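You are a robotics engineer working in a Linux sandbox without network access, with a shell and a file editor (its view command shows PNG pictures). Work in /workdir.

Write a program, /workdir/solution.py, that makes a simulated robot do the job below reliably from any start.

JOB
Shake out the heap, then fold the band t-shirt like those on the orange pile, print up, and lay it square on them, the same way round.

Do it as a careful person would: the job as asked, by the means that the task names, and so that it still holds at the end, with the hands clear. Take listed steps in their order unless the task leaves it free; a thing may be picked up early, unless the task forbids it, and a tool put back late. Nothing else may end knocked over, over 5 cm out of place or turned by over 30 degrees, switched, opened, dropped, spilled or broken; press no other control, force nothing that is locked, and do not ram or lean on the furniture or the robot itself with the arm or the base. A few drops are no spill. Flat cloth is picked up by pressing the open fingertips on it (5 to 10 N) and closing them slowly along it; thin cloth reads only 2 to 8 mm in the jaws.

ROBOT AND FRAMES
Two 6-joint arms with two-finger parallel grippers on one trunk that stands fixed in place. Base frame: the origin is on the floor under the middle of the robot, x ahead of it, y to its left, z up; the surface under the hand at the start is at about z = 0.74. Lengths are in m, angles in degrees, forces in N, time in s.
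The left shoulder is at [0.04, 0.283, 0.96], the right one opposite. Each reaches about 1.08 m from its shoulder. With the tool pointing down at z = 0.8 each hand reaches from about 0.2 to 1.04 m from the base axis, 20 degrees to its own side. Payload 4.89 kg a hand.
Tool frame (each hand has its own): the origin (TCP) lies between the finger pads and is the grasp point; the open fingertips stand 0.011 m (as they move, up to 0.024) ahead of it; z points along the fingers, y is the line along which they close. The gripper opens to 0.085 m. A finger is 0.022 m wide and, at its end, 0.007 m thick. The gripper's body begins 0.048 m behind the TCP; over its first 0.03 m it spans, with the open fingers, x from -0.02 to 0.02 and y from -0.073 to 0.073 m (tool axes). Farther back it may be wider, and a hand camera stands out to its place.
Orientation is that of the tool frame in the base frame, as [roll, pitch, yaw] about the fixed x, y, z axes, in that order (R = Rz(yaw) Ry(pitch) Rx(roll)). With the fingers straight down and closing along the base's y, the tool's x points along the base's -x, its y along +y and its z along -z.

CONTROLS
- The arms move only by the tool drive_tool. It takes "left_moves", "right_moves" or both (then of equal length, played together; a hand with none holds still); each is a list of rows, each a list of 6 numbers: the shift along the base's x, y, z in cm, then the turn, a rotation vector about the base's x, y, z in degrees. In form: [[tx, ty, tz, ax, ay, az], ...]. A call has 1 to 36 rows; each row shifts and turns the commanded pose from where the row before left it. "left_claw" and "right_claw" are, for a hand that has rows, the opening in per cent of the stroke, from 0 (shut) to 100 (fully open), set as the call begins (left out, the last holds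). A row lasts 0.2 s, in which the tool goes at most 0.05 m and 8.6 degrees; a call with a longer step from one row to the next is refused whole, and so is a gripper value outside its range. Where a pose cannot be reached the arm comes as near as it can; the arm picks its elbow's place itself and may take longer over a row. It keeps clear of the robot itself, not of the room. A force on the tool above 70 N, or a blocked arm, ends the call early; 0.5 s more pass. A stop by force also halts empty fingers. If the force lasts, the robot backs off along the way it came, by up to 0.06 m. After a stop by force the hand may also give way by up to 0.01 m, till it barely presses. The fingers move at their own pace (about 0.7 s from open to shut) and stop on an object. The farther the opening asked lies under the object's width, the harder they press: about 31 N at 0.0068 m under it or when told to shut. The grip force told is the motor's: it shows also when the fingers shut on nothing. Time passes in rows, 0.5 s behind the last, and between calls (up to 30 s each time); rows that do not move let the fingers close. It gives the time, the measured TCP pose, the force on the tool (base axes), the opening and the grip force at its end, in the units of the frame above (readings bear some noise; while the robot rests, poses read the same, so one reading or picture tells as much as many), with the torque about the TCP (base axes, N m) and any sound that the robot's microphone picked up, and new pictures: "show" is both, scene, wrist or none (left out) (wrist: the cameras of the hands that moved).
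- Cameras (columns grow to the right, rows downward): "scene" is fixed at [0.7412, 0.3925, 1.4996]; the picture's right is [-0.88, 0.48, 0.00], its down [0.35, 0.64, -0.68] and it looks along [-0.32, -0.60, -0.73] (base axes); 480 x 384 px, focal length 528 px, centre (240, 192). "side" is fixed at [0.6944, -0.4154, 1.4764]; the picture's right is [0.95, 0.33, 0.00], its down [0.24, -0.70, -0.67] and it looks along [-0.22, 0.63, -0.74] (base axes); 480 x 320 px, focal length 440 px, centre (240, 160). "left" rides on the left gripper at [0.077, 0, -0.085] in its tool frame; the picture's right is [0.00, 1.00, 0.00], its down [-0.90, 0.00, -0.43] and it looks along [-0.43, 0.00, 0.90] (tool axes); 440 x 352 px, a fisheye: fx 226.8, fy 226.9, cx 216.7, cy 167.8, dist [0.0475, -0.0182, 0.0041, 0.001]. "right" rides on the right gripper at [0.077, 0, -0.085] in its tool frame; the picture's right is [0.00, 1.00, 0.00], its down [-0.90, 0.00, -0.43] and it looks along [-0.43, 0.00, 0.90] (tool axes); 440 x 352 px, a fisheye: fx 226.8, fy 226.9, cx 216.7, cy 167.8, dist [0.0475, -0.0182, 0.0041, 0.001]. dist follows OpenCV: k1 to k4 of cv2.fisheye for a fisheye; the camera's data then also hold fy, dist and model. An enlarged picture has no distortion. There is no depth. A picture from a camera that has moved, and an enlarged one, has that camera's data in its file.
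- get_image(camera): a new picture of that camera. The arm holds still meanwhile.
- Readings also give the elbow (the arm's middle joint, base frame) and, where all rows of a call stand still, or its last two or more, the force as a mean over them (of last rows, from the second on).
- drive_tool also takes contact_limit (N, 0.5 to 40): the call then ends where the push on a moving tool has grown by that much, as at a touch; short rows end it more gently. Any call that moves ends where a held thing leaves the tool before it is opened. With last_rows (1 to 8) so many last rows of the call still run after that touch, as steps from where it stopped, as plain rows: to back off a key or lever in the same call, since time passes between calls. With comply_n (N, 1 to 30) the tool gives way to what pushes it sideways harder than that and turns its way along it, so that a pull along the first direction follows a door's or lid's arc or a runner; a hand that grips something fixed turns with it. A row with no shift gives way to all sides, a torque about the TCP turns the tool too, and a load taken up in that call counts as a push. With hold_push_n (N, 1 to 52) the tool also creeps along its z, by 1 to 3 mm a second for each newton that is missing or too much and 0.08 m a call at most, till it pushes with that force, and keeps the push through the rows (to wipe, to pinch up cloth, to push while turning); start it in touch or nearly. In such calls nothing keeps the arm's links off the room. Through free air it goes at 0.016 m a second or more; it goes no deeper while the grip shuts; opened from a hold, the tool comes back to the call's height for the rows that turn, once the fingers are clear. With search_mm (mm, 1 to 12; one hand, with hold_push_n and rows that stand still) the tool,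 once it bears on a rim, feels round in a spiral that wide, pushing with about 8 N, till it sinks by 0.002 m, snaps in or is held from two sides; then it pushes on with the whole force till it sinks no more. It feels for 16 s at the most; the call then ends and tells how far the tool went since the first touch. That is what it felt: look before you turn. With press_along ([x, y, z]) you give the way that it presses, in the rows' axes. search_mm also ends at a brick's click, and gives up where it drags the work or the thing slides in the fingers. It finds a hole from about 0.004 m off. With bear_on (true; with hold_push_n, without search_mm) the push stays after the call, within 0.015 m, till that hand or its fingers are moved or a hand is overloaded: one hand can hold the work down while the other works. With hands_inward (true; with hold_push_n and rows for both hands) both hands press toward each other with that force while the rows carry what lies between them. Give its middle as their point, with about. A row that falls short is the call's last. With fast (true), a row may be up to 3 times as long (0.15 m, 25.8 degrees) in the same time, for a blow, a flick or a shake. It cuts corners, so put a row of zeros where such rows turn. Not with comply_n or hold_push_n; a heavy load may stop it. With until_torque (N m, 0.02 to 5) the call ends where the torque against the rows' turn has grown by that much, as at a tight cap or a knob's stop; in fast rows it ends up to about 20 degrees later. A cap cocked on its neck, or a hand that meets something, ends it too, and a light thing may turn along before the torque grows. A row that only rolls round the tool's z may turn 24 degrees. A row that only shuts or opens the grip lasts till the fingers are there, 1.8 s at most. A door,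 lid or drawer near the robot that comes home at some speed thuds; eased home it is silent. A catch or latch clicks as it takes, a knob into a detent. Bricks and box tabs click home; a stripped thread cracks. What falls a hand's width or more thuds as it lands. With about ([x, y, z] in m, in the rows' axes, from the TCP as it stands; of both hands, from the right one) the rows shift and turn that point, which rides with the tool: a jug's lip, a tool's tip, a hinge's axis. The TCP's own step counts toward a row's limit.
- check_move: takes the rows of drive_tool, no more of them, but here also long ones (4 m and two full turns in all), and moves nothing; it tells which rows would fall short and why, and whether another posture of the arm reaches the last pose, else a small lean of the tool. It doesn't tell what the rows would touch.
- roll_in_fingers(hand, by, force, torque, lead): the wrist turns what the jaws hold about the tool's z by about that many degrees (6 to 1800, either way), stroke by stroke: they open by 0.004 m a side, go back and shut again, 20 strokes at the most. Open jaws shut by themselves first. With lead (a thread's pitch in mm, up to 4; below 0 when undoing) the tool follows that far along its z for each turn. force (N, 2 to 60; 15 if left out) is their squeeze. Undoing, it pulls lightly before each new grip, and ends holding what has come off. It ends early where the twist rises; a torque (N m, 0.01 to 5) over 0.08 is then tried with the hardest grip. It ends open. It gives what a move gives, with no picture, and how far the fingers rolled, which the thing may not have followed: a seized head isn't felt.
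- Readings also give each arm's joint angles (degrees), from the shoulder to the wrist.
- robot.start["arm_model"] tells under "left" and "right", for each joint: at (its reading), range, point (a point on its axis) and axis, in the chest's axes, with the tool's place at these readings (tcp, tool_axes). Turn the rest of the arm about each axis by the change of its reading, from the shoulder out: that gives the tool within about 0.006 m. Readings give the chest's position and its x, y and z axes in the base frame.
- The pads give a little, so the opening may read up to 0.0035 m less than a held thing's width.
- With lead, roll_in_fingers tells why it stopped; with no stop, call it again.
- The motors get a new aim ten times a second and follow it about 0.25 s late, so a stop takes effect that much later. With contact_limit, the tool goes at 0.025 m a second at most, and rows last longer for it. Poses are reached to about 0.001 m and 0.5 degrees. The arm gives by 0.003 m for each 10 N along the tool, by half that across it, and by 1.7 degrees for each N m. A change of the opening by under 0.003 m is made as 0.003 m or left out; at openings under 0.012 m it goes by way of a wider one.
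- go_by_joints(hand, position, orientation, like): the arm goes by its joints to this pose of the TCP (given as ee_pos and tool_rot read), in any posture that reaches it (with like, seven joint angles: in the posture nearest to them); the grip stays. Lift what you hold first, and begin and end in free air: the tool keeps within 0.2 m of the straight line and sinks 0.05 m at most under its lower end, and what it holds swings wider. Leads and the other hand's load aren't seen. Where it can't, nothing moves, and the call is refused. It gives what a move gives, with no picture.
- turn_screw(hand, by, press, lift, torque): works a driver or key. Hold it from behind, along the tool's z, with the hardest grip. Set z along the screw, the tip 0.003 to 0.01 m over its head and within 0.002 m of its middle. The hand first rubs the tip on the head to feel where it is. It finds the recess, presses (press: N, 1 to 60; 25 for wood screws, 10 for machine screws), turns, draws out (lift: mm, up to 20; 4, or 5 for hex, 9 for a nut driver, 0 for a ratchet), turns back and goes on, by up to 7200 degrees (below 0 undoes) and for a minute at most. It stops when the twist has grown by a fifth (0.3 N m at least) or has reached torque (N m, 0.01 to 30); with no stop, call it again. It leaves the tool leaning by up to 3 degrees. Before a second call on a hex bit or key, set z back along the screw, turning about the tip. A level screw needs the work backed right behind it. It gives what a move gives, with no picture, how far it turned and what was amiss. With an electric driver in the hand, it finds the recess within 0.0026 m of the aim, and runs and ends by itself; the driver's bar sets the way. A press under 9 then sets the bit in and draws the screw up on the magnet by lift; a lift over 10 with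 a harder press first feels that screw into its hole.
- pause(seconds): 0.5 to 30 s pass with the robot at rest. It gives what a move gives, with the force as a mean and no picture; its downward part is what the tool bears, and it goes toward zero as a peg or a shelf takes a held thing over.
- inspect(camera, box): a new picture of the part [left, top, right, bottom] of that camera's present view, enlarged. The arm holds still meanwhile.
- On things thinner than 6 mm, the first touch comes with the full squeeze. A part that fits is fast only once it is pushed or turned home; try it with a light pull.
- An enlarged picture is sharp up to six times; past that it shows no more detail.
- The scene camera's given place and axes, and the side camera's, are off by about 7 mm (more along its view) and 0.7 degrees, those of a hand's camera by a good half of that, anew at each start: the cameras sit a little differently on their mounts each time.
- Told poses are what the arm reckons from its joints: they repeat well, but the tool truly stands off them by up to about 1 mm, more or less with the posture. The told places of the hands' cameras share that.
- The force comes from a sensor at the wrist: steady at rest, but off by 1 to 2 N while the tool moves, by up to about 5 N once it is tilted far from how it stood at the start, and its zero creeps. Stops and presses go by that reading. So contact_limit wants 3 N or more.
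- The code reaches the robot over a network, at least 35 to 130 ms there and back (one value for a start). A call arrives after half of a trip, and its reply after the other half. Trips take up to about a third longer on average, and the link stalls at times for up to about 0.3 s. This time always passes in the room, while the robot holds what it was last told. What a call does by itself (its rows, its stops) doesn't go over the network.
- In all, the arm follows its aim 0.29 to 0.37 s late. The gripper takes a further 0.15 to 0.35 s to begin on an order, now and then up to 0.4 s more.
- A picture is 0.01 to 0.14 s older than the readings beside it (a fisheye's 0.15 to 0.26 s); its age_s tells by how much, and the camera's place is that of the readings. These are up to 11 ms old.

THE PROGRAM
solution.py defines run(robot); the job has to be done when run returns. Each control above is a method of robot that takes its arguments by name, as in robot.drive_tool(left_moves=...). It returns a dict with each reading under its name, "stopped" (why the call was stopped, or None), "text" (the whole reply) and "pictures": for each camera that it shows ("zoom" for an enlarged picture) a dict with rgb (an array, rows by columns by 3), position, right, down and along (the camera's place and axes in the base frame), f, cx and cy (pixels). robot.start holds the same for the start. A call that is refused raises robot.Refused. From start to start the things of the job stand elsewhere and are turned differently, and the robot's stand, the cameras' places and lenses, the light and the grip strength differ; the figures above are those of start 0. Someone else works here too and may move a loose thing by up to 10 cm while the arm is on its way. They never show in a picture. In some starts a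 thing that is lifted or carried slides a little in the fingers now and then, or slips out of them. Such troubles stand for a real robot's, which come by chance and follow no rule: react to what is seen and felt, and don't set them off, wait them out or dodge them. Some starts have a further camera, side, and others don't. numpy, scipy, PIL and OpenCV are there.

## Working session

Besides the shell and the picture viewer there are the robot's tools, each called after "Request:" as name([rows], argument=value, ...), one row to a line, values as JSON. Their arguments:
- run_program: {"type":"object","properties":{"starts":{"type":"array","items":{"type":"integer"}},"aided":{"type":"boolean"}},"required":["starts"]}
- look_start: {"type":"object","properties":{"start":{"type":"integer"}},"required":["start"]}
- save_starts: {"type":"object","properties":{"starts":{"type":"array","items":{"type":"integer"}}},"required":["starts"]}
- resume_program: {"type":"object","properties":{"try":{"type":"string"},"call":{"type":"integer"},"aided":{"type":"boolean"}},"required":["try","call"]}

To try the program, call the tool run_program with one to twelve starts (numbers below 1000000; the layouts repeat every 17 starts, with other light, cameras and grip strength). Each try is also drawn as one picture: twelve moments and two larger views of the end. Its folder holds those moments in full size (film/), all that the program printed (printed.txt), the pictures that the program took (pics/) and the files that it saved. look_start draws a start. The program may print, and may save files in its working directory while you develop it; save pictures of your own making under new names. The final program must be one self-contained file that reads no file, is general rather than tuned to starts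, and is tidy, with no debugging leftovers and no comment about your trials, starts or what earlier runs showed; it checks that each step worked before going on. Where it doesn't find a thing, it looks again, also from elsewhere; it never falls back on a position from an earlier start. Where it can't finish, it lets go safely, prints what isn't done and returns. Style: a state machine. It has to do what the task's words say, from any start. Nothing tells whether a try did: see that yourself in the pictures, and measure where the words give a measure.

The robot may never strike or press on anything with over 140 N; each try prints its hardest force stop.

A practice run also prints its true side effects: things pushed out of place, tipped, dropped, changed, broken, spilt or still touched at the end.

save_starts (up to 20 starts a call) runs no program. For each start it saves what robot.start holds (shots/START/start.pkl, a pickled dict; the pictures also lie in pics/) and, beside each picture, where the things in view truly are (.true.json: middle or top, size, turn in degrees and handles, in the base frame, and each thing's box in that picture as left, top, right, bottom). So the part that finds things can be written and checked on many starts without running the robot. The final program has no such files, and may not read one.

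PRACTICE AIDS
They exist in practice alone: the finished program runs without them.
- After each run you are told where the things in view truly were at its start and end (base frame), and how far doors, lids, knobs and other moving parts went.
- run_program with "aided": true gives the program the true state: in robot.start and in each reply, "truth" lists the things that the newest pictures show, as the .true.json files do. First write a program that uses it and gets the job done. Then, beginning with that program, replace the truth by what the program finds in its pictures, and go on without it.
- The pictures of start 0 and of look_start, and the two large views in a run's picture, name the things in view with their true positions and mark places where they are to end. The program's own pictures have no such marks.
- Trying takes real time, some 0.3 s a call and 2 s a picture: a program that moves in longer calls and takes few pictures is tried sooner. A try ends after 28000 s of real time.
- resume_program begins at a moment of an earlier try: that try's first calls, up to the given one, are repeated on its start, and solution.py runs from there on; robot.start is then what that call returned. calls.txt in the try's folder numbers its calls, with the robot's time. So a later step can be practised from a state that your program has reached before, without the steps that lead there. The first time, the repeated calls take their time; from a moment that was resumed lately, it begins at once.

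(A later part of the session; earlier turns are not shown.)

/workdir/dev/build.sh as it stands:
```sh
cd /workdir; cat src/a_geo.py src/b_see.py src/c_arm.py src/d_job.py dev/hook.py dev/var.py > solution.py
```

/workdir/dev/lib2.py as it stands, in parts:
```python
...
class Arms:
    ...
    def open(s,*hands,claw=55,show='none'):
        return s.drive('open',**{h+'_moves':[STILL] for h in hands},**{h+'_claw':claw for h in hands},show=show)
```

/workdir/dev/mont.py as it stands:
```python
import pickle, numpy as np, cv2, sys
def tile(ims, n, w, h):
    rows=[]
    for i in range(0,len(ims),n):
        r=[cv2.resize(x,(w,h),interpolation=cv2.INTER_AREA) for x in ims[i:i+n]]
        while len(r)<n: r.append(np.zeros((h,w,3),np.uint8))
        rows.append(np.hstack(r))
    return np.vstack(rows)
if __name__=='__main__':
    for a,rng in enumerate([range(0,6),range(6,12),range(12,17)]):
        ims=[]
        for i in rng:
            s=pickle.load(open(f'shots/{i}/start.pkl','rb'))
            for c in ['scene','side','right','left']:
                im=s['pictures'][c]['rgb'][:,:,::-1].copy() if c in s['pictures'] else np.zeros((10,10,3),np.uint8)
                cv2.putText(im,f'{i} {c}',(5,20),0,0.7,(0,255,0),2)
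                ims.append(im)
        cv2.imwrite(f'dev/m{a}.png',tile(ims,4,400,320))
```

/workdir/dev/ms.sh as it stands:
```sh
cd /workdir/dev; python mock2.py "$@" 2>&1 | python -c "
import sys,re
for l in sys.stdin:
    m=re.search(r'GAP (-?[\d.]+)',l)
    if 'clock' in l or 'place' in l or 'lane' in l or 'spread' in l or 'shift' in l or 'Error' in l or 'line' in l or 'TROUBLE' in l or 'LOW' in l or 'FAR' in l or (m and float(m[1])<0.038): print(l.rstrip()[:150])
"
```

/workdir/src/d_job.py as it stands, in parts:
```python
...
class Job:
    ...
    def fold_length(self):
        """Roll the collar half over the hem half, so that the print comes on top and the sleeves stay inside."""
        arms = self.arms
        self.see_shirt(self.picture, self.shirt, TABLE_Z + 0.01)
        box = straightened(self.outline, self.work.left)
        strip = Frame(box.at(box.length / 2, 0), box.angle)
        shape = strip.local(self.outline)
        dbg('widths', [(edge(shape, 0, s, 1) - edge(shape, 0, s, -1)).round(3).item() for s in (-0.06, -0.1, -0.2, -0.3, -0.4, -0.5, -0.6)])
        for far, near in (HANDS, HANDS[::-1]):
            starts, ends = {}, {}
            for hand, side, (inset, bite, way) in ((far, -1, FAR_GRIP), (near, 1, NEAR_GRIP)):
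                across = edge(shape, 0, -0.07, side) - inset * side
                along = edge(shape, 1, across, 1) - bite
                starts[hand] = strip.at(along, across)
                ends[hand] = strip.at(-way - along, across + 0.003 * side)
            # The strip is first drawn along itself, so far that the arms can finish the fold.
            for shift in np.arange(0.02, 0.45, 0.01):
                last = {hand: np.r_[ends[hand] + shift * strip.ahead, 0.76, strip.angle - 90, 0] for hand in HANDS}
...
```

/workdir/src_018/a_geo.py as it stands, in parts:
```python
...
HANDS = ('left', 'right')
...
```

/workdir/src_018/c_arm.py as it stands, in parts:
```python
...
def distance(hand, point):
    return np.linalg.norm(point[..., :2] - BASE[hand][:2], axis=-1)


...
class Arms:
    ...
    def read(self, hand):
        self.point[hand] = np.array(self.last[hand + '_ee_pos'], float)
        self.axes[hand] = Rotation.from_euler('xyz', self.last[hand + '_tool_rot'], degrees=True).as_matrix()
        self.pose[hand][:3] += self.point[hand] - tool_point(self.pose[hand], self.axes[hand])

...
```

```bash
cd /workdir; cp /tmp/d_job_keep.py src/d_job.py; python - <<'E'
s=open('src/d_job.py').read()
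s=s.replace("        for far, near in (HANDS, HANDS[::-1]):\n            starts","        for far, near, reach in (('left', 'right', 1.005), ('right', 'left', 0.94)):\n            starts")
import re
s=re.sub(r"shift = min\(steps\[.*\n","shift = min(steps[distance('left', lefts) < reach], default=steps[-1])\n",s)
open('src/d_job.py','w').write(s)
E
sh dev/build.sh; cd dev; python mock2.py 1 16 5 14 2>&1 | cut -c1-200
```

```text
Done: the shirt lies folded on the pile.
1 clock 174.8 cpu 1.5
    * lane [-0.21  0.14] 0.29 135
    * spread [0.02 0.  ]
    * shift right 0.19 strip [ 0.68 -0.03] 70.2 right 0.928
    [42] fold_length/withdraw n3 clk 7 ... ff 0 GAP 0.030 (4, 0)
    [43] fold_length/withdraw n3 clk 8 ... ff 0 GAP 0.018 (4, 0)
    [44] assess/look n9 clk 82.6 (+2.5 ... ff 0 GAP 0.042 (6, 0)
    * fetch shift [ 0.   -0.14] hold 0 0.32 place [0.64  0.065] -98.2 pack -109.7 strain 0.03 reach 0.83
    [57] fetch_pile/move_pile/swing_pi ... ff 0 GAP 0.042 (0, 4)
    [58] fetch_pile/move_pile/swing_pi ... ff 0 GAP 0.018 (0, 4)
    [64] carry/pinch_end/pinch n2 clk ... ff 0 GAP 0.049 (3, 5)
    [65] carry/pinch_end/pinch n4 clk ... ff 0 GAP 0.049 (3, 5)
    [66] carry/pinch_end/pinch/claws n ... ff 20 GAP 0.049 (3, 5)
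    [68] carry n19 clk 130.6 (+4.6) re ... ff 20 GAP 0.048 (3, 5)
    [78] finish/return_pile/swing_pile ... ff 0 GAP 0.014 (0, 4)
    [79] finish/return_pile/swing_pile ... ff 0 GAP 0.030 (0, 4)
    [80] finish/return_pile/swing_pile ... ff 0 GAP 0.047 (0, 4)
Done: the shirt lies folded on the pile.
16 clock 179.2 cpu 1.3
    * lane [-0.1   0.05] 0.1 195
    * spread [0.02 0.1 ]
    * shift left 0.29 strip [0.712 0.25 ] 99.4 right 1.033
    [43] fold_length n26 clk 82.2 (+6. ... ff 20 GAP 0.042 (3, 5)
    * fetch shift [-0.01 -0.02] hold -0.04 0.41 place [0.573 0.406] -62.8 pack -80.9 strain 0.0 reach 0.985
    [61] fetch_pile/move_pile/swing_pi ... ff 0 GAP 0.044 (0, 4)
    [62] fetch_pile/move_pile/swing_pi ... ff 0 GAP 0.035 (0, 4)
    [80] finish/return_pile/swing_pile ... ff 0 GAP 0.044 (0, 4)
    [81] finish/return_pile/swing_pile ... ff 0 GAP 0.034 (0, 4)
    [82] finish/return_pile/swing_pile ... ff 0 GAP 0.045 (0, 4)
Done: the shirt lies folded on the pile.
5 clock 153.0 cpu 1.3
    * lane [0.   0.13] 0.0 90
    * spread [0.02 0.08]
    * shift left 0.24 strip [0.641 0.187] 94.1 right 0.926
    [40] fold_length n25 clk 75.0 (+5. ... ff 20 GAP 0.048 (0, 4)
    * fetch shift [ 0. -0.] hold 0 0.02 place [0.622 0.31 ] -84.3 pack -86.0 strain 0.0 reach 0.988
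    [53] fetch_pile/move_pile/swing_pi ... ff 0 GAP 0.049 (0, 4)
    [73] finish/return_pile/swing_pile ... ff 0 GAP 0.036 (0, 4)
    [74] finish/return_pile/swing_pile ... ff 0 GAP 0.050 (0, 4)
Done: the shirt lies folded on the pile.
14 clock 155.2 cpu 1.3
    * lane [0.   0.13] 0.0 90
    * spread [0.02 0.12]
    * shift left 0.24 strip [0.641 0.186] 94.2 right 0.924
    [40] fold_length n25 clk 75.2 (+5. ... ff 20 GAP 0.048 (0, 4)
    * fetch shift [ 0. -0.] hold 0 0.02 place [0.623 0.31 ] -84.4 pack -86.0 strain 0.0 reach 0.988
    [53] fetch_pile/move_pile/swing_pi ... ff 0 GAP 0.049 (0, 4)
    [73] finish/return_pile/swing_pile ... ff 0 GAP 0.035 (0, 4)
    [74] finish/return_pile/swing_pile ... ff 0 GAP 0.049 (0, 4)
```

```bash
cd /workdir; cat > dev/var.py <<'E'
VAR={k:{'MOST_ROUNDS':2} for k in range(17)}
VAR[6]['DRIFT']=-3
VAR[8]['DRIFT']=7
VAR[3]['DRIFT']=-3
E
sh dev/build.sh; sh dev/ms.sh 0 3 6 8 10; rm -rf src_019; cp -r src src_019
```

```text
0 clock 170.8 cpu 1.6
    * lane [ 0.   -0.01] 0.0 90
    * spread [0.02 0.12]
    * shift left 0.05 strip [0.582 0.326] 93.7 right 0.862
    * fetch shift [ 0.   -0.06] hold 0 0.1 place [0.585 0.259] -86.0 pack -86.0 strain 0.0 reach 0.931
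3 clock 173.2 cpu 1.5
    * lane [-0.03  0.04] 0.03 180
    * spread [0.02 0.12]
    * shift left 0.21 strip [0.693 0.278] 94.5 right 1.003
    * fetch shift [ 0.   -0.08] hold 0 0.25 place [0.604 0.364] -72.4 pack -85.6 strain 0.0 reach 0.99
6 clock 174.6 cpu 1.6
    * lane [-0.02  0.07] 0.02 210
    * spread [0.02 0.12]
    * shift left 0.25 strip [0.691 0.231] 94.3 right 0.997
    * fetch shift [ 0.   -0.14] hold 0 0.3 place [0.6   0.357] -72.6 pack -85.7 strain 0.0 reach 0.982
8 clock 174.1 cpu 1.6
    * lane [ 0.   -0.06] 0.0 90
    * spread [0.02 0.12]
    * shift left 0.05 strip [0.641 0.376] 94.0 right 0.932
    * fetch shift [ 0.   -0.16] hold 0 0.23 place [0.634 0.31 ] -84.3 pack -86.0 strain 0.0 reach 0.993
    [78] finish/return_pile/swing_pile ... ff 0 GAP 0.035 (0, 4)
10 clock 178.1 cpu 1.7
    * lane [ 0.   -0.12] 0.0 90
    * spread [0.02 0.12]
    * shift left 0.02 strip [0.649 0.435] 94.1 right 0.963
    * fetch shift [ 0.   -0.26] hold 0 0.38 place [0.607 0.336] -77.8 pack -86.0 strain 0.0 reach 0.983
```

Request:
run_program(starts=[1,18,35,16,33,50,22,17,23,25,20,27], aided=true)

```text
start 1: the program ran to its end; ended at 119 s after 48 calls; force stops 0; side effects: none; picture: runs/019_start1/film.png
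truly, at the start (base frame, m): band t-shirt middle [0.528, -0.536, 0.784], its own corners (two of the hem, then the upper outer ends) [[0.612, -0.494, 0.744], [0.525, -0.557, 0.742], [0.555, -0.387, 0.752], [0.614, -0.566, 0.741]], the middle of its top edge [0.413, -0.547, 0.744], 12% lying open
truly, at the end (base frame, m): band t-shirt middle [0.701, -0.268, 0.752], its own corners (two of the hem, then the upper outer ends) [[0.667, -0.616, 0.744], [0.46, -0.536, 0.747], [0.561, 0.034, 0.744], [0.682, -0.19, 0.751]], the middle of its top edge [0.799, -0.12, 0.744], 55% lying open
lift: the cloth is not in the fingers
Not done: the shirt is not folded and laid on the pile.

start 18: the program ran to its end; ended at 148 s after 58 calls; force stops 0; side effects: none; picture: runs/019_start18/film.png
truly, at the start (base frame, m): band t-shirt middle [0.528, -0.536, 0.784], its own corners (two of the hem, then the upper outer ends) [[0.612, -0.494, 0.744], [0.525, -0.557, 0.742], [0.555, -0.387, 0.752], [0.614, -0.566, 0.741]], the middle of its top edge [0.413, -0.547, 0.744], 12% lying open
truly, at the end (base frame, m): band t-shirt middle [0.73, -0.393, 0.76], its own corners (two of the hem, then the upper outer ends) [[0.696, -0.778, 0.742], [0.563, -0.627, 0.742], [0.75, -0.12, 0.746], [0.683, -0.336, 0.741]], the middle of its top edge [0.842, -0.158, 0.778], 27% lying open
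Not done: the shirt is not folded and laid on the pile.

start 35: the program ran to its end; ended at 231 s after 96 calls; force stops 0; side effects: none; picture: runs/019_start35/film.png
truly, at the start (base frame, m): band t-shirt middle [0.528, -0.536, 0.784], its own corners (two of the hem, then the upper outer ends) [[0.612, -0.494, 0.744], [0.525, -0.557, 0.742], [0.555, -0.386, 0.752], [0.614, -0.566, 0.741]], the middle of its top edge [0.413, -0.547, 0.744], 12% lying open
truly, at the end (base frame, m): band t-shirt middle [0.872, 0.129, 0.791], its own corners (two of the hem, then the upper outer ends) [[0.996, 0.027, 0.786], [0.872, -0.05, 0.794], [0.923, 0.095, 0.784], [0.853, 0.109, 0.801]], the middle of its top edge [0.978, -0.007, 0.785], 28% lying open
Done: the shirt lies folded on the pile.

start 16: the program ran to its end; ended at 106 s after 43 calls; force stops 0; side effects: none; picture: runs/019_start16/film.png
truly, at the start (base frame, m): band t-shirt middle [0.825, -0.162, 0.784], its own corners (two of the hem, then the upper outer ends) [[0.836, -0.068, 0.744], [0.841, -0.177, 0.742], [0.716, -0.057, 0.752], [0.898, -0.108, 0.741]], the middle of its top edge [0.771, -0.264, 0.744], 12% lying open; folded band t-shirt middle [0.674, 0.418, 0.769], turned -78.0 degrees
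truly, at the end (base frame, m): band t-shirt middle [0.886, 0.011, 0.751], its own corners (two of the hem, then the upper outer ends) [[0.775, 0.079, 0.759], [0.898, 0.356, 0.742], [0.674, 0.118, 0.741], [1.034, -0.309, 0.759]], the middle of its top edge [0.779, -0.209, 0.742], 52% lying open
Not done: the shirt is not folded and laid on the pile.

start 33: the program ran to its end; ended at 223 s after 99 calls; force stops 0; side effects: none; picture: runs/019_start33/film.png
truly, at the start (base frame, m): band t-shirt middle [0.825, -0.163, 0.784], its own corners (two of the hem, then the upper outer ends) [[0.836, -0.069, 0.744], [0.841, -0.177, 0.742], [0.716, -0.057, 0.752], [0.898, -0.108, 0.741]], the middle of its top edge [0.771, -0.264, 0.744], 12% lying open; folded band t-shirt middle [0.674, 0.418, 0.769], turned -78.0 degrees; folded band t-shirt middle [0.687, 0.431, 0.749], turned -81.0 degrees
truly, at the end (base frame, m): band t-shirt middle [0.658, 0.405, 0.791], its own corners (two of the hem, then the upper outer ends) [[0.797, 0.452, 0.785], [0.819, 0.384, 0.788], [0.704, 0.432, 0.784], [0.695, 0.391, 0.789]], the middle of its top edge [0.823, 0.448, 0.781], 29% lying open
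Done: the shirt lies folded on the pile.

start 50: the program ran to its end; ended at 185 s after 76 calls; force stops 0; side effects: none; picture: runs/019_start50/film.png
truly, at the start (base frame, m): band t-shirt middle [0.825, -0.163, 0.784], its own corners (two of the hem, then the upper outer ends) [[0.836, -0.069, 0.744], [0.841, -0.177, 0.742], [0.716, -0.057, 0.752], [0.898, -0.108, 0.741]], the middle of its top edge [0.771, -0.264, 0.744], 12% lying open; folded band t-shirt middle [0.674, 0.418, 0.769], turned -78.0 degrees; folded band t-shirt middle [0.687, 0.431, 0.749], turned -81.0 degrees
truly, at the end (base frame, m): band t-shirt middle [0.909, 0.115, 0.763], its own corners (two of the hem, then the upper outer ends) [[0.809, -0.007, 0.75], [1.059, -0.202, 0.742], [0.725, 0.007, 0.741], [0.886, 0.283, 0.758]], the middle of its top edge [0.855, 0.287, 0.742], 30% lying open
fold_length: a move ended early
Not done: the shirt is not folded and laid on the pile.

start 22: the program ran to its end; ended at 236 s after 101 calls; force stops 0; side effects: none; picture: runs/019_start22/film.png
truly, at the start (base frame, m): band t-shirt middle [0.719, -0.174, 0.784], its own corners (two of the hem, then the upper outer ends) [[0.701, -0.082, 0.744], [0.739, -0.183, 0.742], [0.583, -0.107, 0.752], [0.772, -0.1, 0.741]], the middle of its top edge [0.698, -0.287, 0.744], 12% lying open; folded band t-shirt middle [0.49, 0.364, 0.769], turned -98.0 degrees; folded band t-shirt middle [0.506, 0.364, 0.749], turned -101.0 degrees
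truly, at the end (base frame, m): band t-shirt middle [0.468, 0.373, 0.792], its own corners (two of the hem, then the upper outer ends) [[0.613, 0.365, 0.791], [0.599, 0.279, 0.789], [0.525, 0.389, 0.784], [0.505, 0.341, 0.789]], the middle of its top edge [0.642, 0.364, 0.781], 28% lying open
Done: the shirt lies folded on the pile.

start 17: the program ran to its end; ended at 218 s after 90 calls; force stops 0; side effects: none; picture: runs/019_start17/film.png
truly, at the start (base frame, m): band t-shirt middle [0.707, -0.049, 0.784], its own corners (two of the hem, then the upper outer ends) [[0.708, 0.045, 0.744], [0.725, -0.061, 0.742], [0.587, 0.043, 0.752], [0.773, 0.013, 0.741]], the middle of its top edge [0.665, -0.156, 0.744], 12% lying open
truly, at the end (base frame, m): band t-shirt middle [0.464, 0.602, 0.792], its own corners (two of the hem, then the upper outer ends) [[0.619, 0.597, 0.785], [0.554, 0.442, 0.792], [0.514, 0.61, 0.789], [0.448, 0.567, 0.794]], the middle of its top edge [0.632, 0.548, 0.781], 26% lying open
Done: the shirt lies folded on the pile.

start 23: the program ran to its end; ended at 222 s after 93 calls; force stops 0; side effects: none; picture: runs/019_start23/film.png
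truly, at the start (base frame, m): band t-shirt middle [0.741, -0.156, 0.784], its own corners (two of the hem, then the upper outer ends) [[0.745, -0.061, 0.744], [0.758, -0.169, 0.742], [0.624, -0.059, 0.752], [0.809, -0.096, 0.741]], the middle of its top edge [0.694, -0.261, 0.744], 12% lying open; folded band t-shirt middle [0.579, 0.554, 0.769], turned -83.0 degrees
truly, at the end (base frame, m): band t-shirt middle [0.563, 0.565, 0.79], its own corners (two of the hem, then the upper outer ends) [[0.69, 0.593, 0.794], [0.695, 0.51, 0.788], [0.629, 0.605, 0.784], [0.595, 0.544, 0.792]], the middle of its top edge [0.751, 0.591, 0.781], 30% lying open
Done: the shirt lies folded on the pile.

start 25: the program ran to its end; ended at 226 s after 90 calls; force stops 0; side effects: none; picture: runs/019_start25/film.png
truly, at the start (base frame, m): band t-shirt middle [0.696, 0.008, 0.784], its own corners (two of the hem, then the upper outer ends) [[0.677, 0.1, 0.744], [0.716, -0.001, 0.742], [0.559, 0.073, 0.752], [0.747, 0.083, 0.741]], the middle of its top edge [0.676, -0.106, 0.744], 12% lying open
truly, at the end (base frame, m): band t-shirt middle [0.467, 0.673, 0.792], its own corners (two of the hem, then the upper outer ends) [[0.593, 0.704, 0.786], [0.572, 0.569, 0.792], [0.53, 0.691, 0.785], [0.476, 0.64, 0.794]], the middle of its top edge [0.649, 0.661, 0.781], 27% lying open
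Done: the shirt lies folded on the pile.

start 20: the program ran to its end; ended at 220 s after 96 calls; force stops 0; side effects: none; picture: runs/019_start20/film.png
truly, at the start (base frame, m): band t-shirt middle [0.765, -0.018, 0.784], its own corners (two of the hem, then the upper outer ends) [[0.722, 0.066, 0.744], [0.787, -0.021, 0.742], [0.616, 0.009, 0.752], [0.795, 0.068, 0.741]], the middle of its top edge [0.777, -0.132, 0.744], 12% lying open
truly, at the end (base frame, m): band t-shirt middle [0.538, 0.49, 0.791], its own corners (two of the hem, then the upper outer ends) [[0.644, 0.55, 0.787], [0.666, 0.469, 0.788], [0.575, 0.528, 0.784], [0.587, 0.477, 0.792]], the middle of its top edge [0.729, 0.523, 0.781], 30% lying open
Done: the shirt lies folded on the pile.

start 27: the program ran to its end; ended at 233 s after 93 calls; force stops 0; side effects: none; picture: runs/019_start27/film.png
truly, at the start (base frame, m): band t-shirt middle [0.727, 0.054, 0.784], its own corners (two of the hem, then the upper outer ends) [[0.718, 0.147, 0.744], [0.747, 0.043, 0.742], [0.598, 0.132, 0.752], [0.786, 0.123, 0.741]], the middle of its top edge [0.697, -0.057, 0.744], 12% lying open
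truly, at the end (base frame, m): band t-shirt middle [0.522, 0.668, 0.792], its own corners (two of the hem, then the upper outer ends) [[0.656, 0.702, 0.785], [0.664, 0.665, 0.787], [0.547, 0.708, 0.791], [0.547, 0.639, 0.79]], the middle of its top edge [0.696, 0.718, 0.781], 27% lying open
Done: the shirt lies folded on the pile.
```

```bash
cd /workdir; for k in 1 18 35 16 33 50; do echo == $k; grep -E "^\s+\*|STOP" runs/019_start$k/log.txt | grep -v "changed\|\* pile" | cut -c1-260; done
```

```text
== 1
   * lane [-0.21  0.15] 0.3 135
   * spread [0.02 0.  ]
   * diag 1 0.0039 True 114.0 [-0.557  0.264]
   * assess 69.3 0.686 0.495 0.671 False
   * flat 0.0134 70.5 [0.302 0.368]
   * lane [-0.21  0.15] 0.3 135
[35] lift n11 clk 89.3 (+2.0) real 47 STOP stopped in row 7 (left hand): the held thing left the tool; the commanded pose is now the measured one | l [0.6544, -0.1793, 1.2694] F[3.1, 2.4, -0.4] op 0.0 ff 20.5 J[35.5, 26.1, 0.0, 64.3, 142.6, 88.0, 8.2] 
   * TROUBLE lift the cloth is not in the fingers
   * assess 82.6 0.637 0.356 0.821 False
   * flat 0.0148 74.5 [0.338 0.519]
== 18
   * lane [-0.19  0.13] 0.27 135
   * spread [0.02 0.  ]
   * diag 1 0.0037 True 115.0 [-0.559  0.288]
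   * assess 69.7 0.697 0.493 0.678 False
   * flat 0.0116 71.0 [0.316 0.377]
   * far -0.104 -0.105
   * assess 68.2 0.679 0.302 0.87 False
   * lane [-0.19  0.13] 0.27 135
   * spread [0.02 0.  ]
   * diag 1 0.0129 False -53.0 [ 0.173 -0.162]
== 35
   * lane [-0.2   0.14] 0.28 135
   * spread [0.02 0.  ]
   * diag 1 0.0046 True 115.0 [-0.565  0.293]
   * assess 67.5 0.695 0.49 0.685 False
   * flat 0.0109 72.5 [0.299 0.4  ]
   * far -0.103 -0.107
   * assess 68.1 0.685 0.293 0.883 False
   * widths [0.264, 0.269, 0.272, 0.277, 0.285, 0.286, 0.275]
   * shift right 0.17 strip [ 0.695 -0.028] 67.3 right 0.925
   * assess -111.8 0.368 0.31 0.874 True
   * pack -109.8 0.36 0.304 0.875 [0.151 0.014]
   * fetch shift [ 0.  -0.1] hold 0 0.26 place [0.626 0.021] -98.3 pack -109.8 strain 0.0 reach 0.787
   * pack -110.6 0.35 0.312 0.849 [0.156 0.014]
   * carry
   * crease -0.1 turn 20.6
   * laid over [-0.001  0.019] label [-0.012  0.008] -2.6
   * sides 0.132 0.154
   * skew -0.015 0.277
   * sides 0.132 0.154
   * laid over [-0.006  0.015] label [0.001 0.012] 1.0
== 16
   * lane [-0.08  0.04] 0.09 210
   * spread [0.02 0.1 ]
   * diag 1 0.0104 False 159.5 [-0.469  0.243]
   * lane [-0.08  0.04] 0.09 210
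   * spread [0.02 0.1 ]
   * diag 1 0.0102 True -143.5 [-0.19   0.365]
== 33
   * lane [-0.11  0.05] 0.11 195
   * spread [0.02 0.09]
   * diag 1 0.0059 True 143.5 [-0.552  0.259]
   * assess 97.9 0.671 0.495 0.717 False
   * flat 0.0076 100.5 [0.301 0.381]
   * far -0.106 -0.104
   * assess 96.8 0.663 0.283 0.905 False
   * widths [0.277, 0.28, 0.272, 0.267, 0.263, 0.263, 0.252]
   * shift left 0.32 strip [0.739 0.242] 98.0 right 1.068
   * assess -84.3 0.339 0.31 0.909 True
   * pack -87.1 0.333 0.303 0.909 [0.148 0.003]
   * fetch shift [-0.01 -0.02] hold -0.04 0.46 place [0.593 0.4  ] -60.9 pack -87.1 strain 0.0 reach 0.979
   * pack -86.6 0.328 0.299 0.903 [0.148 0.005]
   * carry
   * crease -2.3 turn 21.5
   * laid over [0.01  0.029] label [-0.02  -0.014] -3.4
   * sides 0.127 0.161
   * skew -0.021 0.28
   * sides 0.127 0.161
   * sides 0.127 0.161
   * laid over [0.01 0.02] label [-0.016 -0.003] -2.5
   * sides 0.136 0.154
   * skew -0.014 0.28
   * sides 0.136 0.154
   * laid over [-0.011  0.013] label [0.006 0.002] -1.2
== 50
   * lane [-0.1   0.03] 0.11 210
   * spread [0.02 0.1 ]
   * diag 1 0.004 True 154.5 [-0.518  0.263]
   * assess 99.1 0.661 0.498 0.697 False
   * flat 0.0108 106.0 [0.279 0.367]
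   * far -0.112 -0.107
   * assess 98.1 0.655 0.288 0.897 False
   * widths [0.266, 0.266, 0.267, 0.263, 0.267, 0.275, 0.279]
   * shift right 0.23 strip [0.751 0.202] 97.0 right 1.137
   * TROUBLE fold_length a move ended early
   * assess 98.4 0.51 0.29 0.884 False
   * lane [-0.1   0.03] 0.11 210
   * spread [0.02 0.1 ]
   * diag 1 0.0112 False 6.0 [-0.016 -0.148]
```

```bash
cd /workdir; for k in 22 17 23 25 20 27; do echo == $k; grep -E "^\s+\*|STOP" runs/019_start$k/log.txt | grep -v "changed\|\* pile\|lane\|spread" | cut -c1-200; done; python dev/f2.py 019 35 33 22 17 23 25 20 27; python dev/z.py /tmp/a.png 4 019 laid 0.23 0.001 35 33 22 17 23 25 20 27; cat dev/z.py
```

```text
== 22
   * diag 1 0.0031 True 135.0 [-0.578  0.263]
   * assess 90.0 0.672 0.51 0.734 False
   * flat 0.0069 94.0 [0.285 0.383]
   * far -0.131 -0.118
   * assess 90.7 0.673 0.275 0.928 False
   * widths [0.27, 0.267, 0.27, 0.27, 0.267, 0.261, 0.246]
   * shift left 0.23 strip [0.663 0.184] 90.4 right 0.94
   * assess -94.1 0.35 0.298 0.922 True
   * pack -94.7 0.345 0.292 0.917 [ 0.151 -0.011]
   * fetch shift [ 0. -0.] hold 0 0.08 place [0.679 0.271] -88.1 pack -94.7 strain 0.0 reach 0.992
   * pack -93.9 0.337 0.29 0.924 [ 0.152 -0.013]
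   * carry
   * crease -1.1 turn 4.9
   * laid over [0.013 0.048] label [-0.011 -0.035] -6.5
   * sides 0.126 0.176
   * skew -0.037 0.277
   * sides 0.126 0.176
   * sides 0.126 0.176
   * laid over [0.009 0.034] label [-0.006 -0.014] -6.5
   * sides 0.129 0.167
   * skew -0.029 0.277
   * sides 0.129 0.167
   * sides 0.129 0.167
   * laid over [-0.     0.018] label [-0.002  0.013] -8.0
   * sides 0.133 0.151
   * skew -0.012 0.277
   * sides 0.133 0.151
   * laid over [0.001 0.014] label [0.006 0.022] -5.4
== 17
   * diag 1 0.0036 True 136.5 [-0.513  0.243]
   * assess 91.2 0.657 0.5 0.702 False
   * flat 0.0125 90.5 [0.333 0.331]
   * far -0.095 -0.12
   * assess 91.8 0.656 0.275 0.875 False
   * widths [0.252, 0.252, 0.249, 0.252, 0.255, 0.255, 0.255]
   * shift left 0.08 strip [0.627 0.304] 91.2 right 0.906
   * assess -84.8 0.337 0.276 0.914 True
   * pack -83.5 0.331 0.273 0.904 [0.136 0.006]
   * fetch shift [ 0.   -0.08] hold 0 0.11 place [0.594 0.23 ] -83.5 pack -83.5 strain 0.0 reach 0.9
   * pack -83.9 0.327 0.273 0.91 [0.142 0.004]
   * carry
   * crease 2.9 turn 2.4
   * laid over [0.002 0.003] label [-0.018  0.003] 4.3
   * sides 0.133 0.136
   * skew -0.005 0.263
   * sides 0.133 0.136
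   * laid over [-0.01 -0.  ] label [-0.004  0.006] 2.0
== 23
   * diag 1 0.0038 True 137.0 [-0.567  0.261]
   * assess 90.9 0.674 0.5 0.732 False
   * flat 0.0071 93.5 [0.287 0.371]
   * far -0.115 -0.112
   * assess 91.1 0.672 0.283 0.931 False
   * widths [0.279, 0.279, 0.273, 0.273, 0.273, 0.27, 0.264]
   * shift left 0.28 strip [0.708 0.207] 91.6 right 1.017
   * assess -87.1 0.373 0.297 0.922 True
   * pack -87.4 0.367 0.291 0.921 [0.166 0.001]
   * fetch shift [ 0.   -0.14] hold 0 0.28 place [0.632 0.333] -77.5 pack -87.4 strain 0.0 reach 0.991
   * pack -87.4 0.364 0.294 0.922 [ 0.171 -0.001]
   * carry
   * crease 0.4 turn 6.3
   * laid over [0.013 0.016] label [-0.002  0.001] 2.4
   * sides 0.145 0.146
   * skew -0.001 0.289
   * sides 0.145 0.146
   * laid over [0.001 0.014] label [ 0.009 -0.   ] 0.5
== 25
   * diag 1 0.0032 True 136.5 [-0.519  0.232]
   * assess 91.8 0.66 0.502 0.732 False
   * flat 0.0094 93.0 [0.302 0.358]
   * far -0.107 -0.119
   * assess 91.7 0.661 0.271 0.926 False
   * widths [0.262, 0.259, 0.262, 0.265, 0.262, 0.256, 0.241]
   * shift left 0.07 strip [0.658 0.363] 92.7 right 0.959
   * assess -86.0 0.359 0.291 0.9 True
   * pack -86.1 0.353 0.285 0.899 [ 0.159 -0.003]
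   * fetch shift [ 0.   -0.16] hold 0 0.2 place [0.663 0.283] -86.1 pack -86.1 strain 0.0 reach 0.988
   * pack -86.0 0.351 0.286 0.913 [ 0.165 -0.006]
   * carry
   * crease -0.2 turn -1.0
   * laid over [0.013 0.011] label [-0.003 -0.006] 6.2
   * sides 0.144 0.138
   * skew 0.008 0.271
   * sides 0.144 0.138
   * laid over [0.001 0.008] label [ 0.006 -0.007] 5.2
== 20
   * diag 1 0.0044 True 137.5 [-0.574  0.271]
   * assess 91.2 0.693 0.507 0.743 False
   * flat 0.0039 91.0 [0.294 0.364]
   * far -0.125 -0.122
   * assess 90.0 0.681 0.279 0.948 False
   * widths [0.276, 0.279, 0.276, 0.27, 0.273, 0.27, 0.261]
   * shift left 0.21 strip [0.706 0.26 ] 90.6 right 1.008
   * assess -90.0 0.369 0.3 0.935 True
   * pack -90.1 0.36 0.297 0.932 [ 0.166 -0.004]
   * fetch shift [ 0.   -0.06] hold 0 0.22 place [0.633 0.326] -77.0 pack -90.1 strain 0.0 reach 0.983
   * pack -90.1 0.357 0.297 0.933 [ 0.168 -0.006]
   * carry
[69] carry/pinch_end/pinch/claws n1 clk 156.6 (+2.0) real 49 STOP stopped in row 1 (left hand): the held thing left the tool; the commanded pose is now the measured one | l [0.8394, 0.0667, 0.7741] F[
   * crease 1.2 turn 9.8
   * laid over [0.007 0.017] label [ 0.012 -0.01 ] -0.3
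   * sides 0.141 0.147
   * skew -0.003 0.288
   * sides 0.141 0.147
   * laid over [0.002 0.013] label [ 0.019 -0.006] -1.7
== 27
   * diag 1 0.0034 True 138.5 [-0.55  0.26]
   * assess 91.6 0.685 0.499 0.713 False
   * flat 0.0075 95.0 [0.3   0.368]
   * far -0.114 -0.106
   * assess 91.8 0.67 0.265 0.92 False
   * widths [0.262, 0.259, 0.256, 0.256, 0.256, 0.25, 0.24]
   * shift left 0.02 strip [0.65  0.409] 92.8 right 0.951
   * assess -87.4 0.359 0.277 0.906 True
   * pack -88.1 0.349 0.273 0.908 [0.16  0.008]
   * fetch shift [ 0.   -0.26] hold 0 0.3 place [0.666 0.272] -88.1 pack -88.1 strain 0.0 reach 0.986
   * pack -88.6 0.35 0.273 0.908 [0.167 0.006]
   * carry
   * crease 0.1 turn -1.7
   * laid over [0.015 0.007] label [-0.004  0.008] 2.1
   * sides 0.138 0.141
   * skew -0.013 0.255
   * sides 0.138 0.141
   * laid over [0.001 0.007] label [0.014 0.01 ] -0.3
 35 pile est(   2,  -1) -1.0 lower(   3,  -1) 359 pack -21.6 ['0.35', '0.312'] | over [-0.001  0.019] label [-0.012  0.008] -2.6
      before crease L( 293, 105) R( 182,-163) open L( 578, -22) R( 484,-267) neck( 543,-140) hem( 530, -89)( 447,-215) turn -22 top 0.796
      after  crease L(-168, 139) R(-162,-139) open L( 140, 125) R( 143,-153) neck( 151,  -8) hem( 138,  28)( 114,-120) turn -3 top 0.824
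 33 pile est(  14,  -5) 1.0 lower(   6,  -7) 0 pack -21.6 ['0.328', '0.299'] | over [0.01  0.029] label [-0.02  -0.014] -3.4
      before crease L( 335, 181) R( 238, -81) open L( 624,  67) R( 545,-184) neck( 584, -49) hem( 561, -23)( 536, -89) turn -20 top 0.783
      after  crease L(-182, 120) R(-167,-148) open L( 133, 125) R( 130,-169) neck( 140, -17) hem( 117,   6)( 126, -62) turn -1 top 0.815
 22 pile est(   4,  -4) -0.5 lower(  14,   7) -1 pack -10.9 ['0.337', '0.29'] | over [0.013 0.048] label [-0.011 -0.035] -6.5
      before crease L( 293, 127) R( 237,-151) open L( 608,  51) R( 559,-207) neck( 584, -81) hem( 550, -32)( 542, -90) turn -12 top 0.785
      after  crease L(-152, 133) R(-183,-129) open L( 157,  86) R( 124,-188) neck( 150, -57) hem( 121, -19)( 123, -81) turn -10 top 0.817
 17 pile est(   0,   6) -1.8 lower(  15,   5) -3 pack -0.9 ['0.327', '0.273'] | over [0.002 0.003] label [-0.018  0.003] 4.3
      before crease L( 272, 119) R( 251,-144) open L( 577, 106) R( 575,-138) neck( 579, -25) hem( 544,  30)( 518,-137) turn -1 top 0.797
      after  crease L(-167, 138) R(-168,-114) open L( 136, 140) R( 143,-124) neck( 150,  -1) hem( 126,  42)( 103,-124) turn -1 top 0.82
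 23 pile est(   4,  -4) -0.9 lower(  14,   6) -2 pack -6.4 ['0.364', '0.294'] | over [0.013 0.016] label [-0.002  0.001] 2.4
      before crease L( 259, 168) R( 212,-107) open L( 579, 138) R( 559,-137) neck( 585,  -7) hem( 518,  19)( 487, -62) turn -5 top 0.799
      after  crease L(-181, 139) R(-172,-135) open L( 144, 147) R( 153,-139) neck( 166,   1) hem( 105,  11)(  98, -71) turn 0 top 0.815
 25 pile est(   5,   0) 0.0 lower(  16,   0) 358 pack 4.0 ['0.351', '0.286'] | over [0.013 0.011] label [-0.003 -0.006] 6.2
      before crease L( 230, 142) R( 248,-130) open L( 549, 156) R( 585, -90) neck( 573,  30) hem( 485,  81)( 491, -61) turn 5 top 0.797
      after  crease L(-183, 131) R(-166,-134) open L( 132, 132) R( 160,-126) neck( 158,   2) hem( 101,  40)(  86, -95) turn 1 top 0.82
 20 pile est(   6,   0) -1.0 lower(  15,   6) -2 pack -10.1 ['0.357', '0.297'] | over [0.007 0.017] label [ 0.012 -0.01 ] -0.3
      before crease L( 265, 169) R( 212,-107) open L( 591, 112) R( 546,-145) neck( 580, -30) hem( 523,  29)( 497, -55) turn -8 top 0.788
      after  crease L(-177, 135) R(-173,-133) open L( 156, 136) R( 151,-137) neck( 176, -14) hem(  98,  31)(  99, -52) turn -0 top 0.818
 27 pile est(   0,   0) -1.5 lower(  16,  -3) -2 pack -356.6 ['0.35', '0.273'] | over [0.015 0.007] label [-0.004  0.008] 2.1
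      before crease L( 236, 136) R( 249,-119) open L( 555, 157) R( 584, -82) neck( 566,  38) hem( 525,  48)( 509,  -5) turn 5 top 0.79
      after  crease L(-182, 133) R(-178,-118) open L( 141, 141) R( 148,-120) neck( 150,   9) hem( 108,   5)( 106, -32) turn 0 top 0.817
import sys,cv2,numpy as np,glob,re
from geo import *
from mont import tile
# z.py out ncols run tag half res starts... : zoom picture taken after the dbg line with this tag, centred on the orange thing nearest the picture's middle
out=sys.argv[1]; n=int(sys.argv[2]); run=sys.argv[3]; tags=sys.argv[4].split(','); half,res=map(float,sys.argv[5:7]); ims=[]
for tag in tags:
  for k in map(int,sys.argv[7:]):
    L=open(f'runs/{run}_start{k}/log.txt').read().split('\n'); fs=sorted(glob.glob(f'runs/{run}_start{k}/pics/*_zoom.png')); j=-1; f=None
    for i,l in enumerate(L):
        if 'inspect' in l and l.startswith('['):
            j+=1
            if re.search(tag,L[i-1]): f=fs[j]
    if f is None: continue
    c=load(f); z=0.79 if tag in('laid','final') else 0.755; p=c['position']+c['along']*(z-c['position'][2])/c['along'][2]
    im=ortho(c,p[0],p[1],half,res,z,0); o=np.uint8((im[...,2]>1.8*im[...,0].astype(float)+10)&(im[...,1]>1.2*im[...,0].astype(float)))
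    cs=cv2.findContours(o,0,1)[0]
    if cs:
        x,y,w,h=cv2.boundingRect(max(cs,key=cv2.contourArea)); p[0]+=half-(y+h/2)*res; p[1]+=half-(x+w/2)*res
    im=ortho(c,p[0],p[1],half,res,z)
    cv2.putText(im,f'{k} {tag}',(30,24),0,0.5,(0,255,255),1); ims.append(im)
cv2.imwrite(out,tile(ims,n,ims[0].shape[1],ims[0].shape[0]))
```

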